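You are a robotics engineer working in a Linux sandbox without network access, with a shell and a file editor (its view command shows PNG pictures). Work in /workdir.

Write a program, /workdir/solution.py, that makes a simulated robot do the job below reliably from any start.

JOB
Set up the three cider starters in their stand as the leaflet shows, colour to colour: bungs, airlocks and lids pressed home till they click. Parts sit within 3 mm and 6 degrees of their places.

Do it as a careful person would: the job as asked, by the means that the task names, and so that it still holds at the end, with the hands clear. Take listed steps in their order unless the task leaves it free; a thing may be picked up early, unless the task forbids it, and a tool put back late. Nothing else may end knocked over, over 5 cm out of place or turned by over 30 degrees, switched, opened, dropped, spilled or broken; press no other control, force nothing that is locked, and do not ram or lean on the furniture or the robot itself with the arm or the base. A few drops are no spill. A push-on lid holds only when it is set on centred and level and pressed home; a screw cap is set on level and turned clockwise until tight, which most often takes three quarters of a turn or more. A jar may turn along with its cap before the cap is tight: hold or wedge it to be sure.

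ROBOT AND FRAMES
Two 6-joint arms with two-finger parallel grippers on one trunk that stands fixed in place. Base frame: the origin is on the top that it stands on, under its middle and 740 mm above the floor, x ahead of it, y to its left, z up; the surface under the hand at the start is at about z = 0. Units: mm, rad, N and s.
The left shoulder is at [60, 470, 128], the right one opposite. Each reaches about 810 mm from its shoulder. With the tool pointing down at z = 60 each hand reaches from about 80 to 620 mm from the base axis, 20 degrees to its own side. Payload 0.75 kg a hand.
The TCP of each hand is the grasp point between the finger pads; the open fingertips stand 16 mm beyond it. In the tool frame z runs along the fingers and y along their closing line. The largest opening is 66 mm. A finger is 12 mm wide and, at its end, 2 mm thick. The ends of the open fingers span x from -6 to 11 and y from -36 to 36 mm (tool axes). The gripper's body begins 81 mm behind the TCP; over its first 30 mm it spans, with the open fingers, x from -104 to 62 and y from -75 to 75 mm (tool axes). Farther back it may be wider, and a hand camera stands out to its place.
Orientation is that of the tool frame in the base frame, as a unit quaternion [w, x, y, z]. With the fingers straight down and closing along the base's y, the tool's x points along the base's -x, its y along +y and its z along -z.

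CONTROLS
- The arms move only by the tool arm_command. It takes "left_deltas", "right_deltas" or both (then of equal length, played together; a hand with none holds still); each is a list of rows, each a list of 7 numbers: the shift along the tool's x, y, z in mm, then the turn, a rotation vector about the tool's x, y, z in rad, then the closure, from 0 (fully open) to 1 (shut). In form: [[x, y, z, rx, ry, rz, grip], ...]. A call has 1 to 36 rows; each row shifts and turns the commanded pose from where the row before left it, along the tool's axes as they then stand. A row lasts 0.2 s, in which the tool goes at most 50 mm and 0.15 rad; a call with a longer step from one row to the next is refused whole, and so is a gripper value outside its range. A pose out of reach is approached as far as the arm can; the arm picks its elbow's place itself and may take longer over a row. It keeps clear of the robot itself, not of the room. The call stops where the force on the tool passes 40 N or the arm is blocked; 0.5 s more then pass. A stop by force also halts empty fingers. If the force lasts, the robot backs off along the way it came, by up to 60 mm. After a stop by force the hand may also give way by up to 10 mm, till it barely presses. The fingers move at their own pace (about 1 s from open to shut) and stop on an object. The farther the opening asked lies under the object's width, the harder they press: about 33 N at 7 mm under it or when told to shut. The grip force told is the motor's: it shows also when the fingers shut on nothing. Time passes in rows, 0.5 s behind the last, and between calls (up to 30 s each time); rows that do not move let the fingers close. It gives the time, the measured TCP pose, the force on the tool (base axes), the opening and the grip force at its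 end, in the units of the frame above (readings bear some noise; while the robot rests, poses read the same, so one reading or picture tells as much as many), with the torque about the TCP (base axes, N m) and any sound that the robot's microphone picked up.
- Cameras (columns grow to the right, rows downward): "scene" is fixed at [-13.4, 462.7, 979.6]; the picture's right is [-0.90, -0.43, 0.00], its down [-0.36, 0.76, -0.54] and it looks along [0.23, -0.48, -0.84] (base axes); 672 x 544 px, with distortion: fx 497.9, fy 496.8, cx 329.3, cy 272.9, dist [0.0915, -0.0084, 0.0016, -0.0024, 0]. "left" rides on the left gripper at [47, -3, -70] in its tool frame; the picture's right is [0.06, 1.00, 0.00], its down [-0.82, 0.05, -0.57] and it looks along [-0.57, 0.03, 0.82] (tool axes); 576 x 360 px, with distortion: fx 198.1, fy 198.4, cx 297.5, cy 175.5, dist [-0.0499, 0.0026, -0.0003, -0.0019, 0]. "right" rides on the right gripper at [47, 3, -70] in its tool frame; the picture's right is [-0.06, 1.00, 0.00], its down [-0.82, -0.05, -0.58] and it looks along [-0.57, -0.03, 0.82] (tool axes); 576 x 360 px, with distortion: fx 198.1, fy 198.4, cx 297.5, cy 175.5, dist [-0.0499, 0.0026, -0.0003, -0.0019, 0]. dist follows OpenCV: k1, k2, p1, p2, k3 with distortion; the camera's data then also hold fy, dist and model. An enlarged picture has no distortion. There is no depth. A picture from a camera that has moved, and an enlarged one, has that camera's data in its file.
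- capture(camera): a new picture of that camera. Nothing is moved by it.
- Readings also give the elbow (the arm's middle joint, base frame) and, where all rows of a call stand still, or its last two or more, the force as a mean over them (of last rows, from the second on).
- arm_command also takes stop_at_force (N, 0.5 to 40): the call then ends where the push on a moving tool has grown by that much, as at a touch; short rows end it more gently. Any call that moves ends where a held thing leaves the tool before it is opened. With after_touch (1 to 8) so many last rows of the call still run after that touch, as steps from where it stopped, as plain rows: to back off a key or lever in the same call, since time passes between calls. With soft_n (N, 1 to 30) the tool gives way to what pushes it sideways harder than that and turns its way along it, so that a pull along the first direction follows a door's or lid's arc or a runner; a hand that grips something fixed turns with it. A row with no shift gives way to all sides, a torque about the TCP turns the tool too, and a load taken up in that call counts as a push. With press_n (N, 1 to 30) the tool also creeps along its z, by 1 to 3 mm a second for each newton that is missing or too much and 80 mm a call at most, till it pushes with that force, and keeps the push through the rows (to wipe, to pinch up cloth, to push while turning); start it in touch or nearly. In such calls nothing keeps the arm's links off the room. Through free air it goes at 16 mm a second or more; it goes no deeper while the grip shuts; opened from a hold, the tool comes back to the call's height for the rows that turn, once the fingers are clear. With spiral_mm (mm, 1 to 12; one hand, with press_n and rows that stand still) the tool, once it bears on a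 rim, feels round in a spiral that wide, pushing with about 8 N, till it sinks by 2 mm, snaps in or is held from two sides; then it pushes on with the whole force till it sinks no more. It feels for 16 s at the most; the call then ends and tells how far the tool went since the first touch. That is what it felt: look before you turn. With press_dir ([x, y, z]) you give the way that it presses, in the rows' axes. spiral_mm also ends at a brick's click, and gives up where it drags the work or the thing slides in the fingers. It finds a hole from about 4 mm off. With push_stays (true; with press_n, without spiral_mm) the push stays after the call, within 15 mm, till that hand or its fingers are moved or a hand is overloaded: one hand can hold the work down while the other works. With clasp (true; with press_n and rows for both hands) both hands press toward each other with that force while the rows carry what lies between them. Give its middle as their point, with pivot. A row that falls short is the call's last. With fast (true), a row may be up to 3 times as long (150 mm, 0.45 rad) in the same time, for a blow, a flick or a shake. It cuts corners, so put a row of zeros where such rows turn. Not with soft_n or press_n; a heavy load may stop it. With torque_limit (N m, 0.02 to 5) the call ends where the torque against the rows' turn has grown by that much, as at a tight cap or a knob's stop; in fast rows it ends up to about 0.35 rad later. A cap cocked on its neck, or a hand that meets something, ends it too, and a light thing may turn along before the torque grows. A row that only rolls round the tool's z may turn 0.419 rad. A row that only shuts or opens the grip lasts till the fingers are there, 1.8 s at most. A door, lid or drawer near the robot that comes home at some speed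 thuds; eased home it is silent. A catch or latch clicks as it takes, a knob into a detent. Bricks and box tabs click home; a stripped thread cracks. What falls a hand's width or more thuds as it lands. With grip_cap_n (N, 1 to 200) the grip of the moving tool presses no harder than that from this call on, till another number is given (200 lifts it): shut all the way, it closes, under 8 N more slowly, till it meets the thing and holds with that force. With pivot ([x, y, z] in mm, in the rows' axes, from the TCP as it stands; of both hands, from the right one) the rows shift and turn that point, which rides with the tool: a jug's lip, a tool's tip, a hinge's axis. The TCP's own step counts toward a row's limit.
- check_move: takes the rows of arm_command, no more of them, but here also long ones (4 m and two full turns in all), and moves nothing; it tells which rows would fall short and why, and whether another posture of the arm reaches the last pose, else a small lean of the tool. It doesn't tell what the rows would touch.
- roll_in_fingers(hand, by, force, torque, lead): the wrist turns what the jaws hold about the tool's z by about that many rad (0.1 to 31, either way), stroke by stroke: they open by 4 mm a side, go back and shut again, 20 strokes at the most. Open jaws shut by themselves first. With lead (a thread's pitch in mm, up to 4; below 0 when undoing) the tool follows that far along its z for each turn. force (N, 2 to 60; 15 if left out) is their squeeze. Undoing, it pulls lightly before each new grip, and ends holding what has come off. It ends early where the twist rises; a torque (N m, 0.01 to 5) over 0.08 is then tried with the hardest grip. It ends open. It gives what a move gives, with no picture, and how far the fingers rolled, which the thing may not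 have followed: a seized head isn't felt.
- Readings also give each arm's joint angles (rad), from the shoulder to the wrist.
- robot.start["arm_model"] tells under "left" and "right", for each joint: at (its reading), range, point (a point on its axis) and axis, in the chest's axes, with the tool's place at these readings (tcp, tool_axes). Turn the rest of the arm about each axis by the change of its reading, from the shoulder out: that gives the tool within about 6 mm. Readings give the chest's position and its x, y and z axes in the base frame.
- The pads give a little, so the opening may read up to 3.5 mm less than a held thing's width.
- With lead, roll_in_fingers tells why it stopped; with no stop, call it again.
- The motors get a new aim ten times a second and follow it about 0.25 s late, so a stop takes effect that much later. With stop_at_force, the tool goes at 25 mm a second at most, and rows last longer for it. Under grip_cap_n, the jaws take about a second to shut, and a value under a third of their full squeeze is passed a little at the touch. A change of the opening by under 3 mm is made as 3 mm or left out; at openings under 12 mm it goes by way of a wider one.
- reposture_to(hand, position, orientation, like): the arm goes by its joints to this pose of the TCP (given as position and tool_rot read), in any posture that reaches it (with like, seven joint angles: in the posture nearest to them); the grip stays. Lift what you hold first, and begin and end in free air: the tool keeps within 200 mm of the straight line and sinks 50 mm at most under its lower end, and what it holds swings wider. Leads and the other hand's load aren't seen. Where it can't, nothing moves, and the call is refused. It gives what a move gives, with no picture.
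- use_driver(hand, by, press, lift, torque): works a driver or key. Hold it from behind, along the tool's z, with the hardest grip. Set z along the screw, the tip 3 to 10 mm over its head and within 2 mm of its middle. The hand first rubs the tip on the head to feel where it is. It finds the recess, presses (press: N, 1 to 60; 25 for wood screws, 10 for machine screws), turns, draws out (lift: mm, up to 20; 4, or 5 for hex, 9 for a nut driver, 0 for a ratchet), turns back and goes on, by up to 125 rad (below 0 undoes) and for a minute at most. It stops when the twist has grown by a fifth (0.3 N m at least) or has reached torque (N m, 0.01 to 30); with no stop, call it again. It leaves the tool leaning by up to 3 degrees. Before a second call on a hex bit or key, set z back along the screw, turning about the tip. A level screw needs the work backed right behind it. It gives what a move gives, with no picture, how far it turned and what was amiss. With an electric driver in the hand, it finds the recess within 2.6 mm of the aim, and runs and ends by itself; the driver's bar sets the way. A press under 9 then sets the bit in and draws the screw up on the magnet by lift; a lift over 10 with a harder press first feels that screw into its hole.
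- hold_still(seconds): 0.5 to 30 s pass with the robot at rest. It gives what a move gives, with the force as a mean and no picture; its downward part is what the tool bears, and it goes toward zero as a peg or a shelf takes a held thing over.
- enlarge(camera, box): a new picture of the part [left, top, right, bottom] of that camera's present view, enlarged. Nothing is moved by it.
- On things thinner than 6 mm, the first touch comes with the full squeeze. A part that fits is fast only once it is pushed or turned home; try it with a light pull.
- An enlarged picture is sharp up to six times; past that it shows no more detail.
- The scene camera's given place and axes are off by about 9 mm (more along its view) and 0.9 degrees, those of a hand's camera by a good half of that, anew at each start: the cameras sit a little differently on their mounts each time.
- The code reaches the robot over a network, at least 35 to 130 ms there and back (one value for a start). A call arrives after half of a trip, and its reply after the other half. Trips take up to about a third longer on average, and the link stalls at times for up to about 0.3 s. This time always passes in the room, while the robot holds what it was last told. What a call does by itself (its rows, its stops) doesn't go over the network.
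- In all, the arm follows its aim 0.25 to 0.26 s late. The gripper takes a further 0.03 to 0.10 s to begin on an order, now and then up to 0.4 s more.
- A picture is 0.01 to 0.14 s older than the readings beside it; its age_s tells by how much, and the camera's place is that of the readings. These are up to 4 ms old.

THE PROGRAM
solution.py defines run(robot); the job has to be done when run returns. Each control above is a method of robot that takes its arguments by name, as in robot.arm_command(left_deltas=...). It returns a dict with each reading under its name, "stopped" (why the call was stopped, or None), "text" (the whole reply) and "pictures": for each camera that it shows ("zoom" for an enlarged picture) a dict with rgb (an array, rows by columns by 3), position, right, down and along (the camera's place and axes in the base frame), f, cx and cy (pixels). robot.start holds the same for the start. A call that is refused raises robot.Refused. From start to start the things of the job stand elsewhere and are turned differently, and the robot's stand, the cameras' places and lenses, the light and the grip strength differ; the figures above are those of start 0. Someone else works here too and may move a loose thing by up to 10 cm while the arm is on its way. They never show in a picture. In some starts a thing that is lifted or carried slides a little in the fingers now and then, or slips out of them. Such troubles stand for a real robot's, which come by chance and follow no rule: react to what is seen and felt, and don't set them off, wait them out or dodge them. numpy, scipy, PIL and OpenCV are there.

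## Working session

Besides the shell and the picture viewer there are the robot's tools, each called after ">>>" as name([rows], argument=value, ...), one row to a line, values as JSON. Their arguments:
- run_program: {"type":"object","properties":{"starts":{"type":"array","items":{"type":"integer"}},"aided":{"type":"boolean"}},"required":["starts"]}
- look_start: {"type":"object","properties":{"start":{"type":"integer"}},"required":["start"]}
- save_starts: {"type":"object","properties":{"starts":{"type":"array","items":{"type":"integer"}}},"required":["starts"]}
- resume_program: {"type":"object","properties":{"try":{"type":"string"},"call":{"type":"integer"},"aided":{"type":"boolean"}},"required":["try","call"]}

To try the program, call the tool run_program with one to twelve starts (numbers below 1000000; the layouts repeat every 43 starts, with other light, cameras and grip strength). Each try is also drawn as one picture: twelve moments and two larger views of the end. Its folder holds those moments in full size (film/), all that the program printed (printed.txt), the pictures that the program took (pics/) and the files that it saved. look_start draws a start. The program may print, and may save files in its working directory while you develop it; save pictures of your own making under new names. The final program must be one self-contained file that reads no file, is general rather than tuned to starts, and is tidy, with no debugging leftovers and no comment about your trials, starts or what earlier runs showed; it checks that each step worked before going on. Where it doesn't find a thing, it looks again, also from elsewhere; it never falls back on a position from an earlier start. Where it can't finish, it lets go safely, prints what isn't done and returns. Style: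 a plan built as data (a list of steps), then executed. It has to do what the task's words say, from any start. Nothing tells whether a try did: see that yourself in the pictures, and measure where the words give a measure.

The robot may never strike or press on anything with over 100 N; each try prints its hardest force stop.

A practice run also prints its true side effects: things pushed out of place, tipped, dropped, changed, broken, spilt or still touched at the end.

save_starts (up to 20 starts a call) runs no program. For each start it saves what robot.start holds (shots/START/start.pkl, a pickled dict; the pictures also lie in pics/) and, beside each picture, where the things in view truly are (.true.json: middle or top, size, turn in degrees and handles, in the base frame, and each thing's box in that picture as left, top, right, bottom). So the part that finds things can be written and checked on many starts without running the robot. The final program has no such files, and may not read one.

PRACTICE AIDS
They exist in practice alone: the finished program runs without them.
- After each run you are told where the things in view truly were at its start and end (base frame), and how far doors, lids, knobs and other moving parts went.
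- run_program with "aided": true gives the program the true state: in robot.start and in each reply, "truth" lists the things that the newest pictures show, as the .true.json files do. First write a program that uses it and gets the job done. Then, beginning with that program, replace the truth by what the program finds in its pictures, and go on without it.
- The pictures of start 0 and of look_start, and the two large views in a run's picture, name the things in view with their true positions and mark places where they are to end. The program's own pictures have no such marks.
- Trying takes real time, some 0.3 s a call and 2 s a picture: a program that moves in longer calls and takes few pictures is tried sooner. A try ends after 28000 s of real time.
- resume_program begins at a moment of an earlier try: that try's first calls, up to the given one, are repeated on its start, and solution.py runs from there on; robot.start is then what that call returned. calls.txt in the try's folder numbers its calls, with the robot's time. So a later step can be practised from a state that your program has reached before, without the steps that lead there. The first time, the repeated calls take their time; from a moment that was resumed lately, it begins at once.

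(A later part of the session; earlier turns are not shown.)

```bash
cd /workdir && cat src/80_plan.py
```

```text
# ---------------------------------------------------------------- planning

@dataclass
class Grip:
    """How the fingers meet a part."""
    hands: np.ndarray      # the hand's poses in the part's frame, one for each of SPINS
    lean: float            # degrees between the fingers and the part's axis
    cost: float            # of working at a starter with this lean
    width: float           # of the part between the fingers
    opening: float         # of the fingers as they come and go
    squeeze: float         # with none, the fingertips rest on the part's top
    margin: float = 2.5    # the least room between the hand and other things


def grips(leans, width, opening, squeeze, height, depth, lowest=-np.inf, roll=0):
    """A grip for each lean.  The fingers meet the part at `height` along its axis, `depth` beyond the TCP;
    their tips stay above the height `lowest`."""
    found = []
    for lean, cost in leans.items():
        turn = hand_pose(SPINS, np.radians(lean)) @ rot(roll * Z)
        touch = (2.5 + (0 if squeeze else 5) * np.sign(lean)) * X + depth * Z
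        poses = frame(height * Z - turn @ touch, turn)
        tips = place(poses, np.array([[-2.3, 0, 16], [7.7, 0, 16]]))[..., 2].min()
        found.append(Grip(nudge(poses, max(lowest - tips, 0) * Z), lean, cost, width, opening, squeeze))
    return found


SPINS = np.radians(span(0, 345, 15))
UPRIGHT = {12: 0, 0: 0.2, 25: 0.6, -12: 0.8, -25: 2, 38: np.inf}
STEEP = {12: 0, 0: 0.2, 25: 0.3, -12: 0.8, 38: 1, -25: 1.5, 50: 3, 60: 5}
SIDEWAYS = {55: 0, 65: 0.3, 78: 0.8, 90: 1.5, 30: 0, 12: 0} | dict.fromkeys((105, 120, -60, -75, -90, -105, -120), 20)
TURNING = dict.fromkeys((45, -45, 90, -90, 135, -135, 180), np.inf)
GRIPS = {
    "bottle": grips(UPRIGHT, 34, 52, 200, height=57, depth=3, lowest=41),
    "bung": grips(STEEP, 33, 49, 10, height=7, depth=9, lowest=1),
    "airlock": grips(SIDEWAYS, 33.6, 50, 200, height=2, depth=5, lowest=-12),
    "bell": grips(STEEP, 22, 38, 10, height=13, depth=11, lowest=7),
    "lid": grips(STEEP, 41, 57, 10, height=1, depth=11, lowest=-3.3),
}
# For a part that has fallen over and has to be turned on the table first.
TURNS = {
    "bottle": grips(TURNING | {55: np.inf}, 56, 66, 200, height=0, depth=7),
    "bung": grips(TURNING, 33, 49, 10, height=6, depth=9),
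    "airlock": grips(TURNING, 33.6, 50, 200, height=10, depth=5),
    "bell": grips(TURNING, 22, 38, 10, height=0, depth=9),
    "lid": grips(TURNING, 41, 57, 10, height=0, depth=11),
}
# By or near its ends, for a part that lies close beside something else.
ENDS = {
    "bottle": [grip for z in (-45, -25, 12) for grip in grips(TURNING | {65: np.inf}, 56, 66, 200, height=z, depth=9)],
    "airlock": grips({90: np.inf, -90: np.inf}, 46, 60, 12, height=10, depth=24, roll=np.pi / 2),
    "bell": grips({90: np.inf, -90: np.inf}, 34, 46, 10, height=0, depth=8, roll=np.pi / 2),
}
PRESSES = {
    "bung": grips(STEEP, 0, 18, 0, height=13, depth=16, lowest=13),
    "airlock": grips(STEEP, 33.6, 50, 200, height=22, depth=5, lowest=-12),
    "lid": grips(STEEP, 0, 20, 0, height=5.5, depth=16, lowest=5.5),
}
HOVER = 55
CUP_DEPTH = 8      # from a cup's rim down to the top of its bell
RELAY_COST = 2.5


@dataclass
class Way:
    """A way to hold a part at a pose: the hand's pose in the part's frame, and the joint readings above it."""
    cost: float
    arm: Arm
    grip: Grip
    pose: np.ndarray
    hand: np.ndarray
    above: np.ndarray

    def plus(self, cost):
        return replace(self, cost=self.cost + cost)


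def arm_ways(world, arm, thing, pose, options):
    """For each of these grips, the best way to hold a thing at a pose; its cost is infinite if there is none."""
    opening = max(grip.opening for grip in options)
    poses = pose @ np.array([grip.hands for grip in options])
    lowest = place(poses, finger_balls(opening)[:, :3])[..., 2].min(-1)
    poses = np.repeat(nudge(poses, np.clip(2 - lowest, 0, 5)[..., None] * Z)[:, :, None], 2, 2)
    slant = abs(poses[..., 2, 1])
    q, above = both = np.stack([arm.joints(nudge(poses, z * Z), np.array([False, True])) for z in (0, HOVER)])
    room, wrist = arm.chain.room(both).min(0), np.nan_to_num(abs(both[..., 4]).min(0))
    good = (room > 0.07) & (wrist > 0.25) & (np.nan_to_num(abs(q - above)).max(-1) < 0.7)
    good &= (slant < 0.45) & (origin(poses)[..., 2] > 150 * poses[..., 2, 2])
    cost = np.full(room.shape, np.inf)
    if good.any():
        clear = world.clearance(arm, np.linspace(q[good], above[good], 3), opening, [thing]).min(0)
        cost[good] = (np.where(clear > options[0].margin, (np.maximum(8 - clear, 0) / 3) ** 2 - clear / 100, np.inf)
                      + (np.maximum(0.35 - room[good], 0) / 0.2) ** 2 + (np.maximum(0.7 - wrist[good], 0) / 0.4) ** 2
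                      + (np.maximum(0.95 - above[good][:, 2], 0) / 0.3) ** 2
                      + abs(q[good]) @ [0, 0, 0, 0.3, 0, 0.1] + 0.3 * (q[good][:, 4] < 0)
                      + 4 * ramp(-world.body_room(arm, q[good], opening), -14, 0)
                      + 6 * slant[good] + 0.5 * arm.give(q[good]) + world.misgivings(arm, above[good]))
    best = [(k, *np.unravel_index(np.argmin(row), row.shape)) for k, row in enumerate(cost)]
    return [Way(cost[at], arm, options[at[0]], pose, inverse(pose) @ poses[at], above[at]) for at in best]


def ways(world, thing, pose, options, arms=None):
    return [way for arm in arms or world.arms for way in arm_ways(world, arm, thing, pose, options)]


def starter_ways(world, thing, pose, options, arms=None):
    return [way.plus(way.grip.cost) for way in ways(world, thing, pose, options, arms)]


def costs(options):
    return np.array([way.cost for way in options])


def cheapest(options, trouble):
    way = min(options, key=lambda way: way.cost, default=None)
    if way is None or way.cost == np.inf:
        raise Trouble(trouble)
    return way


def grips_for(thing):
    return GRIPS[thing.kind] + (TURNS[thing.kind] if thing.fell else [])


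def spare_grips(thing):
    """Sets of grips for a part that lies too close to something else: narrower, by its ends, or just brushing past."""
    narrow = [replace(grip, opening=grip.width + 8) for grip in grips_for(thing)]
    for options in filter(None, (narrow, ENDS.get(thing.kind))):
        yield options
        yield [replace(grip, opening=grip.width + 5, hands=grip.hands @ frame(-3 * Z), margin=-1.5) for grip in options]


def free_poses(world, thing):
    """Poses on the free table that suit one arm or both: in a part's usual rest, and in others after a fall."""
    spots = grid(span(-20, 600, 20), span(-600, 600, 20), [10])
    size = 65 if thing.kind == "bottle" and thing.fell else 35
    room = world.room_for(spots[:, None] + np.multiply.outer([0, 100], Z), np.array([size, 50]), [thing])
    left, right = (((norm((spots - arm.chain.shoulder)[:, :2]) - 370) / 100) ** 2 for arm in world.arms)
    cramped = np.where(room < 12, np.inf, -np.minimum(room, 30) / 15)
    rests = rest_poses(RESTS[thing.kind][:3 if thing.fell else 1], 6)
    for reach in [left + right] * 6 + [2 * left, 2 * right] * 4:
        k = np.argmin(reach + cramped)
        if cramped[k] < np.inf:
            yield from (nudge(pose, spots[k] * [1, 1, 0]) for pose in rests)
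        cramped[norm(spots - spots[k]) < 70] = np.inf


def relays(world, thing, last):
    """Where a part could be put down on its way.  `last` is the cost of each arm and grip at the way's end.

    Gives the poses, the cost of each arm and grip at each pose, and the cost of going on from each."""
    with world.imagine(thing.kind, COLOURS):
        poses = list(free_poses(world, thing))
        table = np.reshape([costs(ways(world, thing, pose, grips_for(thing))) for pose in poses], (-1, len(last)))
    ends = last
    for _ in range(3):
        onward = RELAY_COST + (table + ends).min(1)
        ends = np.minimum(last, (table + onward[:, None]).min(0, initial=np.inf))
    return poses, table, onward


def plan_pick(world, thing, goal, direct):
    """The best way to pick a part up, so as to take it to its goal directly or by way of the table."""
    picks = ways(world, thing, thing.pose, grips_for(thing))
    if costs(picks).min() == np.inf:
        picks = [way for options in spare_grips(thing) for way in ways(world, thing, thing.pose, options)]
        return cheapest(picks, "no way to get at the %s" % thing)
    last = costs(starter_ways(world, thing, goal, grips_for(thing)))
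    rest = last if direct else last + np.inf
    if (costs(picks) + rest).min() > costs(picks).min() + last.min() + RELAY_COST + 1:
        _, table, onward = relays(world, thing, last)
        rest = np.minimum(rest, (table + onward[:, None]).min(0, initial=np.inf))
    return cheapest([way.plus(cost) for way, cost in zip(picks, rest)], "no way to move the %s" % thing)


def plan_put(world, arm, goal, direct):
    """The best way to put the held part down: at its goal, or on the table on its way there (no goal: anywhere)."""
    thing = arm.held
    held = [replace(arm.grip, hands=frame(rotation=rot(SPINS[:, None] * Z)) @ inverse(arm.in_hand))]
    options = starter_ways(world, thing, goal, held, [arm]) if direct else []
    last = np.zeros(2 * len(grips_for(thing)))
    if goal is not None:
        last = costs(starter_ways(world, thing, goal, grips_for(thing)))
    if costs(options).min(initial=np.inf) > last.min() + RELAY_COST + 1:
        poses, _, onward = relays(world, thing, last)
        with world.imagine(thing.kind, COLOURS):
            for k in np.argsort(onward):
                if onward[k] < costs(options).min(initial=np.inf):
                    options += [way.plus(onward[k]) for way in arm_ways(world, arm, thing, poses[k], held)]
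    return cheapest(options, "no way to put the %s down" % thing)


def plan_press(world, thing):
    """The best way to press a part in its starter, or just to look at it there."""
    options = PRESSES.get(thing.kind, GRIPS[thing.kind])
    pose = thing.pose if thing.kind in PRESSES else world.goal(thing.kind, thing.starter)
    return cheapest(starter_ways(world, thing, pose, options), "no way to get at the %s" % thing)


def plan_stroke(world, bell):
    """The best way to hold the shut fingers over a cup, so that they can come down on the outer side of its bell."""
    turns = np.vstack([hand_pose(SPINS, np.radians(lean)) @ rot(roll * Z)
                       for lean in (4, 12, 20, 28, 36, -4, -12, -20) for roll in (0, np.pi / 2, -np.pi / 2)])
    tips, behind = (finger_balls(0)[k::9, :3] @ np.swapaxes(turns, 1, 2) for k in (0, 1))
    heights = tips[..., 2:] - tips[..., 2:].min(1, keepdims=True)
    shifts = 8 * unit(bell.offset) - np.average(tips, 1, np.repeat(heights < 0.05, 3, 2))
    at_rim = tips + (behind - tips) * (CUP_DEPTH - heights) / (behind - tips)[..., 2:]
    inside = norm((np.hstack([tips, at_rim]) + shifts[:, None])[..., :2]).max(1) < 13.5
    grip = Grip(frame(shifts + 17 * Z, turns)[inside], lean=0, cost=0, width=0, opening=0.5, squeeze=0)
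    over_rim = nudge(bell.pose, (CUP_DEPTH + 6) * Z)
    return cheapest(ways(world, bell, over_rim, [grip]), "no way to get at the %s" % bell)


def plan_order(world, kind):
    """The order of the starters in which no part stands in the way of a later one."""

    @cache
    def cost(colour, before):
        with world.imagine(kind, before):
            return costs(starter_ways(world, None, world.goal(kind, colour), GRIPS[kind])).min(initial=100)

    return min(permutations(COLOURS), key=lambda order: sum(cost(c, frozenset(order[:k])) for k, c in enumerate(order)))


def hemmed_in(world, thing):
    """Whether a part will be hard to get at once the starters have grown."""
    now = costs(ways(world, thing, thing.pose, grips_for(thing))).min(initial=100)
    with world.imagine(thing.kind, COLOURS):
        return costs(ways(world, thing, thing.pose, grips_for(thing))).min() > now + RELAY_COST


def lookout(world, arm, view, points, enough, stride):
    """The way to a place nearby from which the points are seen past the hand's load, unless this view shows enough."""
    shifts = np.r_[[0 * X], grid(stride * span(-3, 3, 1), stride * span(-3, 3, 1), [20])]
    seen = view.sees(view.project(points - shifts[:, None])).mean(1)
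    if seen[0] < enough:
        for shift in shifts[np.argsort(0.06 * norm(shifts) / stride - seen)[:20]]:
            q = arm.joints(nudge(arm.pose, shift), arm.q[4] < 0)
            if arm.chain.room(q) > 0.07 and world.travel_room(arm, q[None])[0] > 18:
                return route(world, arm, q)
    return []


def route(world, arm, goal):
    """Joint waypoints to a goal that keep clear of everything, and keep a bottle upright."""
    ends = np.array([arm.q, goal])
    lifted = [arm.joints(nudge(arm.true_pose(q), z * Z), q[4] < 0) for q in ends for z in (30, 70, 120, 180)]
    mixed = np.linspace(*ends, 100) + world.random.normal(size=(100, 6)) * [0.25, 0.3, 0.3, 0.1, 0.3, 0.3]
    spots = np.linspace(*origin(arm.true_pose(ends)), 240)
    spots += world.random.uniform([-120, -120, 0], [80, 120, 150], (240, 3))
    yaws = rot(world.random.uniform(-np.pi, np.pi, (240, 1)) * Z)
    level = arm.joints(frame(spots, yaws @ arm.pose[:3, :3]), arm.q[4] < 0)
    nodes = np.vstack([ends, lifted, world.station(arm, *world.PARK), mixed, level])
    nodes = nodes[(arm.chain.room(nodes) > 0.05) | (np.arange(len(nodes)) < 2)]
    room = world.travel_room(arm, nodes)
    nodes, room = (v[(room > 15) | (np.arange(len(room)) < 2)] for v in (nodes, room))
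    lengths = norm((nodes[:, None] - nodes) * [2, 2, 2, 0.7, 1, 0.4]) + 0.3
    checked = set()
    for _ in range(600 if room[1] > 0 else 0):
        _, previous = dijkstra(lengths, indices=0, return_predecessors=True)
        if previous[1] < 0:
            break
        way = [1]
        while way[0]:
            way.insert(0, previous[way[0]])
        for a, b in zip(way, way[1:]):
            if (a, b) not in checked:
                path = np.linspace(nodes[a], nodes[b], int(lengths[a, b] * 14) + 3)
                run = np.r_[0, np.cumsum(norm(np.diff(origin(arm.chain.pose(path)), axis=0)))]
                needed = np.minimum(np.minimum(room[a] + 0.1 * run, room[b] + 0.1 * (run[-1] - run)), 22) - 2
                if (world.travel_room(arm, path) < needed).any():
                    lengths[a, b] = lengths[b, a] = np.inf
                    break
                checked.add((a, b))
        else:
            return nodes[way[1:]]
    raise Trouble("no clear way for the %s arm" % arm.name)
```

```bash
cd /workdir && cat src/10_base.py src/40_arm.py
```

```text
"""Sets up the three cider starters in their stand, in the leaflet's order.

The hand cameras find the things by their colour and outline.  The same
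sightings calibrate both arms.  Each step of PLAN fetches one part, by way of
the table if one arm cannot do it alone, fits it and checks that it is home.
Units are mm, rad and N, in the base frame unless said otherwise.
"""
from contextlib import contextmanager, suppress
from dataclasses import dataclass, replace
from functools import cache
from itertools import permutations, product

import cv2
import numpy as np
from scipy.sparse.csgraph import dijkstra
from scipy.spatial.transform import Rotation

COLOURS = ("yellow", "green", "red")
KINDS = ("bottle", "bung", "airlock", "bell", "lid")
HANDS = ("left", "right")
X, Y, Z = np.eye(3)
DOWN = np.diag([-1.0, 1.0, -1.0])


@dataclass
class Fitting:
    """How a kind of part goes into a starter."""
    height: float      # of its middle above the table, once it is home
    entry: float       # this far above its place it first meets what takes it
    let_go: float      # this far above its place it is let go
    ease: float = 2    # how hard it is pushed on its way in
    push: float = 0    # and how hard, at the most, before it is let go


FITTINGS = {
    "bottle": Fitting(height=69, entry=24, let_go=-3),
    "bung": Fitting(height=131, entry=12, let_go=1),
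    "airlock": Fitting(height=157, entry=20, let_go=1, push=14),
    "bell": Fitting(height=165, entry=42, let_go=29, ease=0),
    "lid": Fitting(height=189, entry=6.5, let_go=1),
}
PLAN = [
    ("survey",),
    ("make_room",),
    ("fit_all", "bottle"),
    ("fit_all", "bung"),
    ("fit_all", "airlock"),
    ("fit_all", "bell"),
    ("fit_all", "lid"),
]


class Trouble(Exception):
    """A move or a check did not turn out as planned."""


# ---------------------------------------------------------------- geometry

def rot(vector):
    vector = np.asarray(vector, float)
    return Rotation.from_rotvec(vector.reshape(-1, 3)).as_matrix().reshape(vector.shape[:-1] + (3, 3))


def rotvec(matrix):
    return Rotation.from_matrix(matrix).as_rotvec()


def norm(v):
    return np.linalg.norm(v, axis=-1)


def unit(v):
    return v / np.maximum(norm(v), 1e-12)[..., None]


def ramp(value, low, high):
    return np.clip((value - low) / (high - low), 0, 1)


def swing(a, b):
    """The shortest turn, as a rotation vector, from direction a to direction b."""
    cross = np.cross(a, b)
    return unit(cross) * np.arctan2(norm(cross), a @ b)


def heading(yaw):
    return np.array([np.cos(yaw), np.sin(yaw), 0.0])


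def span(low, high, step=4):
    return np.arange(low, high + 0.1, step)


def grid(*axes):
    return np.stack(np.meshgrid(*axes, indexing="ij"), -1).reshape(-1, len(axes)).astype(float)


def frame(position=(0, 0, 0), rotation=np.eye(3)):
    """Poses as 4 x 4 matrices."""
    position, rotation = np.asarray(position, float), np.asarray(rotation, float)
    pose = np.zeros(np.broadcast_shapes(position.shape[:-1], rotation.shape[:-2]) + (4, 4))
    pose[..., :3, :3], pose[..., :3, 3], pose[..., 3, 3] = rotation, position, 1
    return pose


def inverse(pose):
    return np.linalg.inv(pose)


def place(pose, points):
    return points @ np.swapaxes(pose[..., :3, :3], -1, -2) + pose[..., None, :3, 3]


def origin(pose):
    return pose[..., :3, 3]


def axis(pose):
    return pose[..., :3, 2]


def tilt(pose):
    return np.arccos(np.clip(pose[..., 2, 2], -1, 1))


def nudge(pose, shift=(0, 0, 0), turn=(0, 0, 0)):
    """The pose shifted, and turned about its own origin, along the outer axes."""
    return frame(origin(pose) + shift, rot(turn) @ pose[..., :3, :3])


def gap(a, b):
    """The shift and the turn that lead from pose a to pose b."""
    return np.r_[origin(b) - origin(a), rotvec(b[:3, :3] @ a[:3, :3].T)]


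def hand_pose(yaw, lean=0.0):
    """Fingers down, or leaning towards the heading yaw; the camera is on the near side."""
    return rot(np.multiply.outer(yaw, Z)) @ rot(np.multiply.outer(lean, -Y)) @ DOWN


# -------------------------------------------------------------------- arms

class Arm:
    """One arm: its readings, its calibration and its moves.  `pose` is where the hand truly is."""

    # Expected size of the errors that calibration finds: the arm's base (shift, turn), five joint
    # offsets, four joints' sag, two link lengths and the camera's mount (shift, turn).
    ERROR_SPREAD = np.r_[[6, 6, 3], np.radians([0.4, 0.4, 1.5]), np.radians([1, 1, 3, 3, 3]),
                         np.radians([0.15] * 4), [0.7, 0.7], [6, 6, 6], np.radians([0.7] * 3)]
    STIFFNESS = np.array([43, 265, 227, 10.4, 37, 10.4]) * 1000
    PUSHES = (0, 3.5, 7, 10.5, 14, 17.5, 21, 25, 30, 36)
    MAX_ROWS = 36

    def __init__(self, robot, name):
        self.robot, self.name = robot, name
        self.side = 1 if name == "left" else -1
        self.chain = Chain(robot.start["arm_model"][name], np.array(robot.start["chest position"]))
        self.errors = np.zeros(len(self.ERROR_SPREAD))
        self.closure = 0.0
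        self.grip, self.held, self.in_hand = None, None, None
        self.astray = False    # the held part sits far from its place in the grip, or it is not known how
        self.clicked = False
        self.lead = np.zeros(6)
        self.take(robot.start)
        self.wide = View(robot.start["pictures"][name])
        self.mount = inverse(self.pose) @ self.wide.pose

    def take(self, reply):
        """Keeps the readings of a reply."""
        w, x, y, z = reply[self.name + "_tool_rot"]
        reading = frame(reply[self.name + "_position"], Rotation.from_quat([x, y, z, w]).as_matrix())
        q = self.chain.angles(reply[self.name + "_joint angles"])
        for _ in range(2):
            slope = self.chain.jacobian(q) * np.array([10] * 3 + [1500] * 3)[:, None]
            miss = gap(self.chain.pose(q), reading) * np.array([10] * 3 + [1500] * 3)
            q = q + np.linalg.solve(slope.T @ slope + np.eye(6) * 500 ** 2, slope.T @ miss)
        self.q = q
        self.opening = reply[self.name + "_gripper_width"]

    def true_pose(self, q, errors=None):
        """Where the hand is at these joint readings."""
        e = self.errors if errors is None else errors
        pose, axes, points = self.chain.links(q)
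        levers = np.cross(axes, origin(pose)[..., None, :] - points)[..., 1:5, 2] / 300
        slip = np.zeros(np.broadcast_shapes(np.shape(q), e[..., :6].shape))
        slip[..., 1:] += e[..., 6:11]
        slip[..., 1:5] += e[..., 11:15] * levers
        pose, _, points = self.chain.links(q + slip)
        stretch = (unit(np.diff(points[..., 1:4, :], axis=-2)) * e[..., 15:17, None]).sum(-2)
        tilt = frame(self.chain.shoulder + e[..., :3], rot(e[..., 3:6]))
        return tilt @ frame(stretch - self.chain.shoulder) @ pose

    def camera_in_hand(self, errors=None):
        e = self.errors if errors is None else errors
        return frame(origin(self.mount) + e[..., 17:20], rot(e[..., 20:23]) @ self.mount[:3, :3])

    def camera_pose(self, q, errors=None):
        return self.true_pose(q, errors) @ self.camera_in_hand(errors)

    @property
    def pose(self):
        return self.true_pose(self.q)

    def joints(self, pose, flipped=False):
        """The joint readings at which the hand truly has these poses; NaN where out of reach."""
        e = self.errors
        base = frame(self.chain.shoulder + e[:3], rot(e[3:6])) @ frame(-self.chain.shoulder)
        return self.chain.solve(inverse(base) @ pose, flipped) - np.r_[0, e[6:11]]

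    def exact_joints(self, pose, near):
        """The joint readings for one pose, in the posture of the readings `near`."""
        q = np.array(near)
        weights = np.array([1] * 3 + [150] * 3)
        for _ in range(6):
            slope = self.chain.jacobian(q) * weights[:, None]
            miss = gap(self.true_pose(q), pose) * weights
            q = q + np.clip(np.linalg.solve(slope.T @ slope + np.eye(6) * 25, slope.T @ miss), -0.3, 0.3)
        return q

    def call(self, control, **arguments):
        try:
            return getattr(self.robot, control)(**arguments)
        except self.robot.Refused as refusal:
            raise Trouble(refusal) from None

    def command(self, rows, **options):
        reply = self.call("arm_command", **{self.name + "_deltas": np.asarray(rows, float).tolist()}, **options)
        self.take(reply)
        self.clicked |= any(sound in str(reply.get("heard")) for sound in ("snap", "click"))
        return reply

    def softness(self, q):
        """How far each joint sags, and how far it trails its command before it moves."""
        reach = norm((origin(self.chain.pose(q)) - self.chain.shoulder)[..., :2])[..., None] / 1000
        shoulder = np.eye(6)[1] * reach
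        return ([0, 0, 7, 0, 0, 0] + 39 * shoulder) / 1000, ([3, 7, 5, 1.5, 2, 2] + 22 * shoulder) / 1000

    def give(self, q):
        """How far the hand gives way to each newton of a vertical push."""
        slope = self.chain.jacobian(q)
        return norm((slope[..., :3, :] * slope[..., 2:3, :] / self.STIFFNESS).sum(-1))

    def steps(self, path):
        """The shifts and turns, along the tool's axes, that lead from one set of joint angles to the next."""
        poses = self.chain.pose(path)
        steps = inverse(poses[:-1]) @ poses[1:]
        return np.c_[origin(steps), rotvec(steps[:, :3, :3])]

    def strides(self, path):
        """How many rows each of those steps takes at the top speed."""
        steps = self.steps(path)
        return np.maximum(norm(steps[:, :3]) / 32, norm(steps[:, 3:]) / 0.1)

    def follow(self, goals, pace=1.0, push=None):
        """Turns the joints evenly to each goal in turn; `pace` is the share of the top speed.

        The command leads each joint by its stiction and, in touch with something, by what a downward `push` takes."""
        start, (sag, stiction) = self.q, self.softness(self.q)
        lead = np.clip(self.lead, -stiction, stiction)
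        load, wanted = self.lead - lead, -(push or 0) * self.chain.jacobian(start)[2] / self.STIFFNESS
        aims = [start + self.lead - sag]
        for goal in goals:
            lead = np.where(abs(goal - start) > 0.0008, np.sign(goal - start) * self.softness(goal)[1], lead)
            ends = [q + lead + extra - self.softness(q)[0] for q, extra in ((start, load), (goal, wanted))]
            count = max(12 * self.strides(np.linspace(*ends, 13)).max(), abs(goal - start).max() / 0.13)
            first, *others = np.linspace(*ends, int(count / pace) + 2)[1:]
            aims += [*np.linspace(aims[-1], first, int(self.strides([aims[-1], first])[0] / 1.3) + 2)[1:], *others]
            start, load = goal, wanted
        rows = np.c_[self.steps(aims), np.full(len(aims) - 1, self.closure)]
        for part in np.array_split(rows, -(-len(rows) // self.MAX_ROWS)):
            reply = self.command(part)
            if reply["stopped"] or any("out of reach" in key for key in reply):
                self.lead = np.zeros(6)
                raise Trouble((reply["stopped"] or "the %s arm cannot get there" % self.name).split(";")[0])
        self.lead = lead if push is None else start + lead + load - self.q

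    def carry(self, goals):
        """Passes through joint waypoints, gently with a load, and comes to rest."""
        if len(goals):
            self.follow(goals, 0.6 if self.held else 1.0)
            self.wait()

    def go(self, poses, pace=0.3, push=None):
        """Moves the hand through poses nearby."""
        self.follow([self.exact_joints(pose, self.q) for pose in poses], pace, push)

    def glide(self, pose, pace=0.5):
        """Moves the hand along a straight line."""
        way = gap(self.pose, pose)
        if norm(way[3:]) > 0.6:
            raise Trouble("the %s hand would have to turn too far" % self.name)
        shares = np.linspace(0, 1, int(norm(way[:3]) / 40) + 2)[1:, None]
        self.go(nudge(self.pose, way[:3] * shares, way[3:] * shares), pace)

    def descend(self, pose, heights):
        """Comes straight down towards a pose by way of these heights, and makes up for each miss."""
        for height in heights:
            self.glide(nudge(pose, height * Z), 0.4)
        for most in (20, 8, 8, 8):
            miss = origin(pose) + heights[-1] * Z - origin(self.pose)
            if norm(miss[:2]) < 1.0 and abs(miss[2]) < 1.5:
                break
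            if miss[2] < -most:
                raise Trouble("something is in the way of the %s hand" % self.name)
            self.go([nudge(self.pose, 0.8 * miss)])

    def sink(self, pose, step, push=0.0):
        """Goes a step down the vertical through a pose, against whatever is there.  Gives the height left."""
        miss = 0.6 * gap(self.pose, pose)
        self.go([nudge(self.pose, np.r_[miss[:2], -step], miss[3:])], 0.3, push)
        return self.pose[2, 3] - pose[2, 3]

    def lower(self, pose, height, push):
        """Sinks towards a height above a pose until it is there or something bears the hand.  Gives the height left."""
        left = self.pose[2, 3] - pose[2, 3]
        for _ in range(12):
            before, left = left, self.sink(pose, np.clip(left - height, 1, 6), push)
            if left < height + 0.7 or before - left < 0.7:
                break
        return left

    def push_home(self, pose, hardest):
        """Pushes down harder and harder until a click is heard, the push is stopped, or nothing is there."""
        with suppress(Trouble):
            for push in self.PUSHES:
                left = self.pose[2, 3] - pose[2, 3]
                if not self.clicked and push <= hardest and left > -8:
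                    self.sink(pose, np.clip(left, 1, 1 if push else 6), push)

    def rise(self):
        self.glide(nudge(self.pose, HOVER * Z))
        self.wait()

    def relax(self):
        self.follow([self.q], 0.5, 0.0)

    def wait(self, **options):
        self.command([[0] * 6 + [self.closure]], **options)

    def set_opening(self, opening, squeeze=200):
        self.closure = float(np.clip(1 - opening / 66, 0, 1))
        self.wait(grip_cap_n=squeeze)

    def look(self, box=None):
        """A picture from the hand's camera, whole or enlarged."""
        if box is None:
            view = self.wide = View(self.call("capture", camera=self.name)["pictures"][self.name])
        else:
            reply = self.call("enlarge", camera=self.name, box=[int(b) for b in box])
            view = View(reply["pictures"]["zoom"], self.wide.light)
        view.arm, view.q, view.pose = self, self.q, self.camera_pose(self.q)
        return view

    def zoom(self, points, lenient=True):
        """An enlarged picture that holds the given points; the fingers are masked."""
        wide = self.wide
        pixels = wide.project(place(wide.pose @ inverse(self.camera_pose(self.q)), points))
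        half = np.clip((np.ptp(pixels, axis=0) / 2 / wide.size).max() + 0.04, 0.12, 0.5) * wide.size
        middle = np.clip((pixels.min(0) + pixels.max(0)) / 2, half, wide.size - half)
        view = self.look(np.r_[middle - half, middle + half])
        view.lenient = lenient
        view.ink["blocked"][:] = 0
        fingers = np.split(finger_balls(self.opening), 2)
        view.block([Edge(finger[finger[:, 2] > -40, :3]) for finger in fingers], self.pose)
        return view

    def grips(self):
        return -8 < self.opening - self.grip.width < 3

    def hold(self, thing, pose):
        """Notes that a thing is between the fingers, at this pose in the hand."""
        along = axis(pose)
        across = unit(np.cross(Y + X / 1000, along))
        self.held, self.in_hand = thing, frame(origin(pose), np.c_[across, np.cross(along, across), along])

    def aim(self, pose):
        """The hand's pose that brings the held thing to a pose with the least turn."""
        now = self.pose @ self.in_hand
        return frame(origin(pose), rot(swing(axis(now), axis(pose))) @ now[:3, :3]) @ inverse(self.in_hand)
```

```bash
cd /workdir && cat dev/drag.py dev/drag2.py dev/full.py dev/rec.py; grep -n "def bell_offset" -A45 src/20_vision.py; grep -n "def bell_showing" -A16 src/20_vision.py
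```

```text
# ---- experiment: one starter up to its bell, then strokes on the bell's top
BELL_TOP = [Edge(rings((10.75, 181.3)), "white")]
def bell_offset(view, foot):
    view.ink["blocked"][~view.silhouette([Edge(rings((13.7, 190)))], foot)] = 255
    start = best_shift([view], BELL_TOP, None, foot, shifts_within(3.5, 0.5))
    fit = fit_shape([view], BELL_TOP, None, foot, [3, 3, 0.01, 1e-4, 1e-4, 1e-4], (5, 3, 2), start)
    return (origin(fit.pose) - origin(foot)) * [1, 1, 0], fit
_b2 = bell_showing
def bell_showing(v, f):
    r = _b2(v, f); DEV.off, DEV.offfit = bell_offset(v, f); return r
STROKES = grips(STEEP, 0, 0, 0, height=29, depth=16, lowest=29)
def stroke(job, arm, thing, way, shift, push, pace):
    hand = nudge(thing.pose @ way.hand, -12 * Z - shift / 2)
    arm.descend(hand, (30, 14, 4))
    left = arm.lower(hand, -4, push); p0 = arm.pose
    arm.go([nudge(arm.pose, shift)], 0.3, push); p1 = arm.pose
    arm.relax(); p2 = arm.pose
    arm.go([nudge(arm.pose, 4 * Z)], pace); p3 = arm.pose
    arm.go([nudge(arm.pose, 10 * Z)], 0.3)
    arm.glide(nudge(hand, (HOVER + 12) * Z)); arm.wait()
    return 'left %.1f at %s moved %s %s %s' % (left, gap(hand, p0)[:2].round(1), *(gap(p0, p)[:3].round(1) for p in (p1, p2, p3)))
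def strokes(job, thing, n=14):
    world = job.world; rng = np.random.default_rng(1)
    way = cheapest(starter_ways(world, thing, thing.pose, STROKES), 'no way'); arm = way.arm; arm.grip = way.grip
    arm.set_opening(0); job.travel(arm, way.above); arm.look(); thing.home = False
    job.see_starter(arm, thing.starter); print('lean', way.grip.lean, arm.name, 'at', origin(arm.pose).round(0), 'give', arm.give(arm.q).round(2))
    for k in range(n):
        before = DEV.off; push = (1, 2.5)[k // 2 % 2]
        target = 0 * X if norm(before) > 1.8 else 3 * heading(rng.uniform(0, 6.28))
        s = stroke(job, arm, thing, way, target - before, push, 0.05)
        job.see_starter(arm, thing.starter)
        print('push', push, 'want', (target - before)[:2].round(1), 'got', (DEV.off - before)[:2].round(1), 'now %.1f' % norm(DEV.off), s, '%.2f %.2f' % (DEV.offfit.support, DEV.offfit.in_sight))
def save_job(job):
    arms = job.world.arms
    for a in arms: a.robot = None
    s, job.world.sightings = job.world.sightings, []
    pickle.dump(dict(arms=[{k: v for k, v in a.__dict__.items() if k in ('errors', 'closure', 'lead', 'mount', 'opening', 'q')} for a in arms],
                     things=[dict(t.__dict__) for t in job.world.fixtures + job.world.parts], feet=job.world.feet, walls=job.world.walls, G=DEV.G, n=len(DEV.R.log)), open('state.pkl', 'wb'))
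    for a in arms: a.robot = DEV.R
def _run(robot):
    job = Job(robot); job.survey(); job.make_room()
    colour = COLOURS[int(abs(robot.start['left_position'][0]) * 10) % 3]
    for kind in KINDS[:4]:
        thing = job.part_for(kind, colour)
        job.work(thing, lambda: thing.home, colour, True)
        if not thing.home: return print('failed', thing)
    job.world.arms[0].wait(); save_job(job); print(colour, 'state at call', len(DEV.R.log))
    strokes(job, thing)
    job.withdraw()

def load_job(robot):
    run = next(r for r in __import__('glob').glob('/workdir/runs/029_*') if abs(pickle.load(open(r + '/state.pkl', 'rb'))['arms'][0]['opening'] - robot.start['left_gripper_width']) < 1
               and abs(pickle.load(open(r + '/log.pkl', 'rb'))['log'][pickle.load(open(r + '/state.pkl', 'rb'))['n'] - 1]['reply']['t'] - robot.start['t']) < 3)
    S = pickle.load(open(run + '/state.pkl', 'rb')); now = robot.start
    robot.start = pickle.load(open(run + '/log.pkl', 'rb'))['start']
    job = Job(robot); w = job.world
    for a, s in zip(w.arms, S['arms']): a.__dict__.update(s); a.take(now)
    for t, s in zip(w.fixtures + w.parts, S['things']): t.__dict__.update(s)
    w.feet, w.walls, DEV.G = S['feet'], S['walls'], S['G']
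    return job
def stroke(job, arm, thing, way, at, shift, push):
    hand = nudge(thing.pose @ way.hand, -12 * Z + at)
    arm.descend(hand, (30, 14, 4))
    left = arm.lower(hand, -4, push); p0 = arm.pose
    arm.go([nudge(arm.pose, shift)], 0.3, push); p1 = arm.pose
    arm.relax()
    arm.go([nudge(arm.pose, 4 * Z)], 0.05); p3 = arm.pose
    arm.go([nudge(arm.pose, 10 * Z)], 0.3)
    arm.glide(nudge(thing.pose @ way.hand, HOVER * Z)); arm.wait()
    return left, gap(hand, p0)[:3] + at, gap(p0, p1)[:3], gap(p0, p3)[:3]
def _run(robot):
    job = load_job(robot); world = job.world; rng = np.random.default_rng(2)
    thing = next(t for t in world.parts if t.kind == 'bell' and t.starter)
    way = cheapest(starter_ways(world, thing, thing.pose, STROKES), 'no way'); arm = way.arm; arm.grip = way.grip
    arm.set_opening(0); job.travel(arm, way.above); arm.look(); thing.home = False
    job.see_starter(arm, thing.starter); print('lean', way.grip.lean, arm.name)
    for k in range(16):
        before = DEV.off; back = (4, 6)[k % 2]; push = (1, 2.5)[k // 2 % 2]
        u = -unit(before) if norm(before) > 1 else heading(rng.uniform(0, 6.28)); M = np.array([u, np.cross(Z, u)])
        left, at, m1, m3 = stroke(job, arm, thing, way, before - back * u, 3.5 * u, push)
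        job.see_starter(arm, thing.starter)
        print('d %.1f' % norm(before), 'dir %4.0f' % np.degrees(np.arctan2(*(arm.pose[:3, :2].T @ u)[::-1])), 'back', back, 'push', push, 'got', (M @ (DEV.off - before)).round(1), 'left %.1f' % left, 'at', (M @ (at - before)).round(1), 'moved', (M @ m1).round(1), (M @ m3).round(1))

# ---- dev instrumentation
import json
DEV=type('D',(),{})(); DEV.R=None; DEV.G=frame(); DEV.lines=[]; DEV.truth={}; DEV.seen=[]
def note(*a):
    DEV.lines.append('%4d t%4.0f '%(len(DEV.R.log),DEV.R.t)+' '.join(str(x) for x in a))
def true_of(t,near=None):
    for e in DEV.R.log[:-12:-1]:
        c=[x for k,cc,x in truth_list(e['reply']) if (k,cc)==(t.kind,t.colour)]
        if c:
            x=min(c,key=lambda x:0 if near is None else norm(np.array(x['centre'])-near))
            return np.array(x['centre']),x['tilt']
    return np.full(3,np.nan),-1
def vs(t,pose):
    if pose is None: return 'lost'
    p=origin(DEV.G@pose); c,tilt=true_of(t,p)
    return 'est-true %s tilt %.0f/%s true %s'%((p-c).round(1),np.degrees(np.arccos(np.clip(pose[2,2],-1,1))),tilt,c)
def wrap_(cls,name,before=None,after=None):
    f=getattr(cls,name)
    def g(self,*a,**k):
        if before: before(self,*a,**k)
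        try: r=f(self,*a,**k)
        except Trouble as e:
            if after and name.startswith('see_'): after(self,None,*a,**k)
            raise
        if after: after(self,r,*a,**k)
        return r
    setattr(cls,name,g)
_fit=fit_shape
def fit_shape(views,edges,colour,guess,*a,**k):
    r=_fit(views,edges,colour,guess,*a,**k); DEV.fit=r
    if DEV.R and DEV.R.tag and len(views)==1 and DEV.R.log[-1]['name'] in('capture','enlarge') and DEV.inside:
        DEV.R.log[-1].setdefault('fits',[]).append(dict(pose=views[0].pose,edges=[(e.points,e.ink,e.inner,e.seen_from) for e in edges],colour=colour,guess=guess,fit=r.pose,support=r.support,blocked=np.packbits(views[0].ink['blocked']>0),light=views[0].light))
    return r
DEV.inside=False
def tag(s): DEV.R.tag=s; DEV.inside=True
def sup():
    DEV.inside=False; F=DEV.R.log[-1].get('fits') or [dict(support=-1)]
    return 'sup %.2f/%.2f'%(F[0]['support'],max(f['support'] for f in F))
def lean_(hand): return round(np.degrees(np.arctan2(-hand[2,0],-hand[2,2])))
wrap_(Job,'see_part',lambda s,a,t,r:(tag('part %s'%t),setattr(DEV,'p0',t.pose)),lambda s,f,a,t,r:note('  see_part',t,sup(),'moved',None if t.pose is None else gap(DEV.p0,t.pose)[:3].round(1),vs(t,t.pose)))
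wrap_(Job,'see_held',lambda s,a:(tag('held %s'%a.held),setattr(DEV,'p0',a.in_hand)),lambda s,f,a:note('  see_held',a.held,sup(),'w',a.opening,'dG',(origin(a.in_hand)-origin(DEV.p0)).round(1),np.degrees(swing(axis(DEV.p0),axis(a.in_hand))).round(0),vs(a.held,a.pose@a.in_hand)))
wrap_(Job,'see_stand',lambda s,a:tag('stand'),lambda s,f,a:note('  see_stand',sup(),vs(s.world.stand,s.world.stand.pose)))
wrap_(Job,'see_starter',lambda s,a,c:(tag('top %s'%s.world.starter(c)[-1]),setattr(DEV,'top',s.world.starter(c)[-1]),setattr(DEV,'p0',s.world.feet[c])),lambda s,f,a,c:note('  see_starter',DEV.top,sup(),'moved',(s.world.feet[c]-DEV.p0).round(1),vs(DEV.top,DEV.top.pose)))
for n in ('pick','finish','search'): wrap_(Job,n,lambda s,t,*a,n=n:(note(n.upper(),t,*a),setattr(DEV.R,'tag',n+' '+str(t))))
wrap_(Job,'put',lambda s,a,*r:(note('PUT',a.held,*r,a.name,'lean',a.grip.lean,lean_(inverse(a.in_hand))),setattr(DEV.R,'tag','put '+str(a.held))))
class Abort(BaseException): pass
DEV.mishaps=0; DEV.limit=10; DEV.tmax=2600
def _rec(s,a):
    if a.name!='left': return
    DEV.inside=False
    note('RECOVER',sys.exc_info()[1]); DEV.mishaps+=1
    if not isinstance(sys.exc_info()[1],Trouble): print(traceback.format_exc()[-900:])
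    if DEV.mishaps>=DEV.limit: raise Abort()
wrap_(Job,'recover',_rec)
def _time(s,*a,**k):
    if DEV.R.t>DEV.tmax: raise Abort()
wrap_(Job,'travel',_time)
wrap_(Job,'travel',None,lambda s,r,a,g:note('  at',a.name,origin(a.pose).round(0),'q',a.q.round(2),'miss',gap(a.true_pose(g),a.pose)[:3].round(1)))
wrap_(Arm,'descend',None,lambda s,r,p,h:note('    descend',h[-1],'miss',gap(nudge(p,h[-1]*Z),s.pose)[:3].round(1),np.degrees(gap(p,s.pose)[3:]).round(1)))
def _sunk(s,r,p,st,push=0.):
    e=DEV.R.log[-1]['reply']; t=s.held
    note('    sink %.1f push %.0f'%(st,push),'off',gap(p,s.pose)[:3].round(1),np.degrees(gap(p,s.pose)[3:]).round(1),'Fz',e[s.name+'_force'][2],e.get('heard',''))
wrap_(Arm,'sink',None,_sunk)
wrap_(Job,'spot_part',lambda s,a,v,t:tag('spot %s'%t),lambda s,f,a,v,t:note('  spot',t,sup(),'lost' if t.lost else vs(t,t.pose)))
wrap_(Job,'see_table',lambda s,a:setattr(DEV.R,'tag','table'))
_bell=bell_showing
def bell_showing(v,f):
    r=_bell(v,f); note('    white',r); return r
def _cmd(s,r,rows,**k):
    if r['stopped'] or r.get('heard'): note('    !!',s.name,r['stopped'],r.get('heard'),'F',r[s.name+'_force'],'w',s.opening)
wrap_(Arm,'command',None,_cmd)
def _surveyed(w,r): DEV.G=check_world(w,dict(truth=list({(x['name'],tuple(x['centre'])):x for e in DEV.R.log for x in e['reply'].get('truth') or []}.values())))
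wrap_(World,'first_survey',None,_surveyed)
import sys
_run=run
def run(robot):
    R=DEV.R=Rec(robot)
    try: _run(R)
    except Abort: print('ABORT')
    except Exception: print(traceback.format_exc()[-1500:])
    finally:
        print('calls',len(R.log),'t',R.t)
        open('trace.txt','w').write('\n'.join(DEV.lines)+'\n')
        for e in R.log:
            for p in e['reply'].get('pictures',{}).values(): p['jpg']=cv2.imencode('.webp',np.asarray(p.pop('rgb')),[cv2.IMWRITE_WEBP_QUALITY,95])[1]
        R.save(G=DEV.G)

import pickle, time, traceback
np.set_printoptions(suppress=True, linewidth=200, precision=2)
class Rec:
    """dev wrapper: records every call"""
    def __init__(s, robot): s.robot=robot; s.start=robot.start; s.Refused=robot.Refused; s.log=[]; s.tag=''; s.truth={}; s.t=0
    def __getattr__(s, name):
        def f(**k):
            r=getattr(s.robot,name)(**k)
            s.t=r.get('t',s.t)
            s.log.append(dict(name=name,args=k,reply=r,tag=s.tag))
            return r
        return f
    def save(s, **more):
        pickle.dump(dict(start=s.start,log=s.log,**more),open('log.pkl','wb'))
def truth_list(start):
    out=[]
    for t in start.get('truth') or []:
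        n=t['name']; w=n.split()
        kind={'bottle stand':'stand','float bell':'bell','airlock holder':'holder','leaflet':'leaflet'}.get(n) or {'bottle':'bottle','bung':'bung','airlock':'airlock','lid':'lid'}.get(w[-1])
        out.append((kind,w[0] if w[0] in COLOURS else ('white' if kind=='bell' else None),t))
    return out
def check_world(w,start):
    T=truth_list(start); A=[];B=[];N=[]
    for t in w.parts+[w.stand]:
        cand=[np.array(x['centre'][:2]) for k,c,x in T if k==t.kind and c==t.colour]
        if t.lost: print('   MISSING',t)
        elif cand: A.append(origin(t.pose)[:2]); B.append(min(cand,key=lambda p:norm(p-A[-1]))); N.append(str(t))
    if not A: return frame()
    A=np.array(A);B=np.array(B); ok=norm(A-B)<40
    for _ in range(2):
        a,b=A[ok]-A[ok].mean(0),B[ok]-B[ok].mean(0); th=np.arctan2((a[:,0]*b[:,1]-a[:,1]*b[:,0]).sum(),(a*b).sum())
        R=rot(th*Z)[:2,:2]; t=B[ok].mean(0)-R@A[ok].mean(0); e=norm(A@R.T+t-B); ok=e<6
    print('gauge',t.round(1),np.degrees(th).round(2),'err',e.round(1),'BAD' if e.max()>5 else '',[n for n,x in zip(N,e) if x>5],'walls',w.walls,'holder',None if w.holder.pose is None else origin(w.holder.pose)[:2],'leaflet',None if w.leaflet.pose is None else origin(w.leaflet.pose)[:2])
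    return frame(np.r_[t,0],rot(th*Z))
424:def bell_offset(view, foot):
425-    """The shift from the middle of a starter's cup to its bell; None if too little of the bell shows."""
426-    view.ink["blocked"][~view.silhouette([Edge(rings((13.7, 190)))], foot)] = 255
427-    start = best_shift([view], BELL_TOP, None, foot, shifts_within(3.5, 0.5))
428-    fit = fit_shape([view], BELL_TOP, None, foot, [3, 3, 0.01, 1e-4, 1e-4, 1e-4], (5, 3, 2), start)
429-    return (origin(fit.pose) - origin(foot)) * [1, 1, 0] if fit.support > 0.7 and fit.in_sight > 0.4 else None
430-
431-
432-def facing(views, pose):
433-    """The views that have a place in sight."""
434-    spot = origin(pose)
435-    return [view for view in views
436-            if view.local(spot)[2] > 0 and norm(view.local(spot)) < 620 and view.sees(view.project(spot[None]))[0]]
437-
438-
439-def top_view(views, inks, z):
440-    """The inks at height z over the cells of TABLE, as the views that see a cell best show them."""
441-    points = grid(*TABLE, [z])
442-    total, weights = np.zeros((len(points), len(inks))), np.full(len(points), 1e-3)
443-    for view in views:
444-        local = view.local(points)
445-        near = np.flatnonzero((local[:, 2] > 0.45 * norm(local)) & (norm(local) < 750))
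446-        pixels = view.project(points[near])
447-        weight = view.sees(pixels) * (300 / norm(local[near])) ** 4
448-        total[near] += np.stack([view.sample(view.ink[name], pixels) * weight for name in inks], -1)
449-        weights[near] += weight
450-    return dict(zip(inks, np.float32(total / weights[:, None]).T.reshape(-1, len(TABLE[0]), len(TABLE[1]))))
451-
452-
453-def match(views, z, probes, yaws, needed):
454-    """The pose at which a flat pattern fits best; None if it fits nowhere."""
455-    maps = top_view(views, list(dict.fromkeys(ink for ink, _, _ in probes)), z)
456-    cell, best = TABLE[0][1] - TABLE[0][0], (needed, None)
457-    for yaw in np.radians(yaws):
458-        score = 0
459-        for ink, weight, points in probes:
460-            cells = np.round(points @ rot(yaw * Z)[:2, :2].T / cell).astype(int)
461-            half = abs(cells).max()
462-            kernel = np.zeros((2 * half + 1,) * 2, np.float32)
463-            np.add.at(kernel, tuple((cells + half).T), weight / len(points))
464-            score = score + cv2.filter2D(maps[ink], -1, kernel, borderType=cv2.BORDER_CONSTANT)
465-        i, j = np.unravel_index(np.argmax(score), score.shape)
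466-        if score[i, j] > best[0]:
467-            best = (score[i, j], frame([TABLE[0][i], TABLE[1][j], 0], rot(yaw * Z)))
468-    return best[1]
469-
416:def bell_showing(view, foot):
417-    """How white the place of a starter's bell looks; None if the view does not reach down there."""
418-    points = place(foot, rings((2, 182), (5, 182)))
419-    pixels = view.project(points)
420-    seen = view.sees(pixels) & (unit(origin(view.pose) - points)[:, 2] > 0.7)
421-    return view.sample(view.ink["white"], pixels)[seen].mean() if seen.mean() > 0.3 else None
422-
423-
424-def bell_offset(view, foot):
425-    """The shift from the middle of a starter's cup to its bell; None if too little of the bell shows."""
426-    view.ink["blocked"][~view.silhouette([Edge(rings((13.7, 190)))], foot)] = 255
427-    start = best_shift([view], BELL_TOP, None, foot, shifts_within(3.5, 0.5))
428-    fit = fit_shape([view], BELL_TOP, None, foot, [3, 3, 0.01, 1e-4, 1e-4, 1e-4], (5, 3, 2), start)
429-    return (origin(fit.pose) - origin(foot)) * [1, 1, 0] if fit.support > 0.7 and fit.in_sight > 0.4 else None
430-
431-
432-def facing(views, pose):
```

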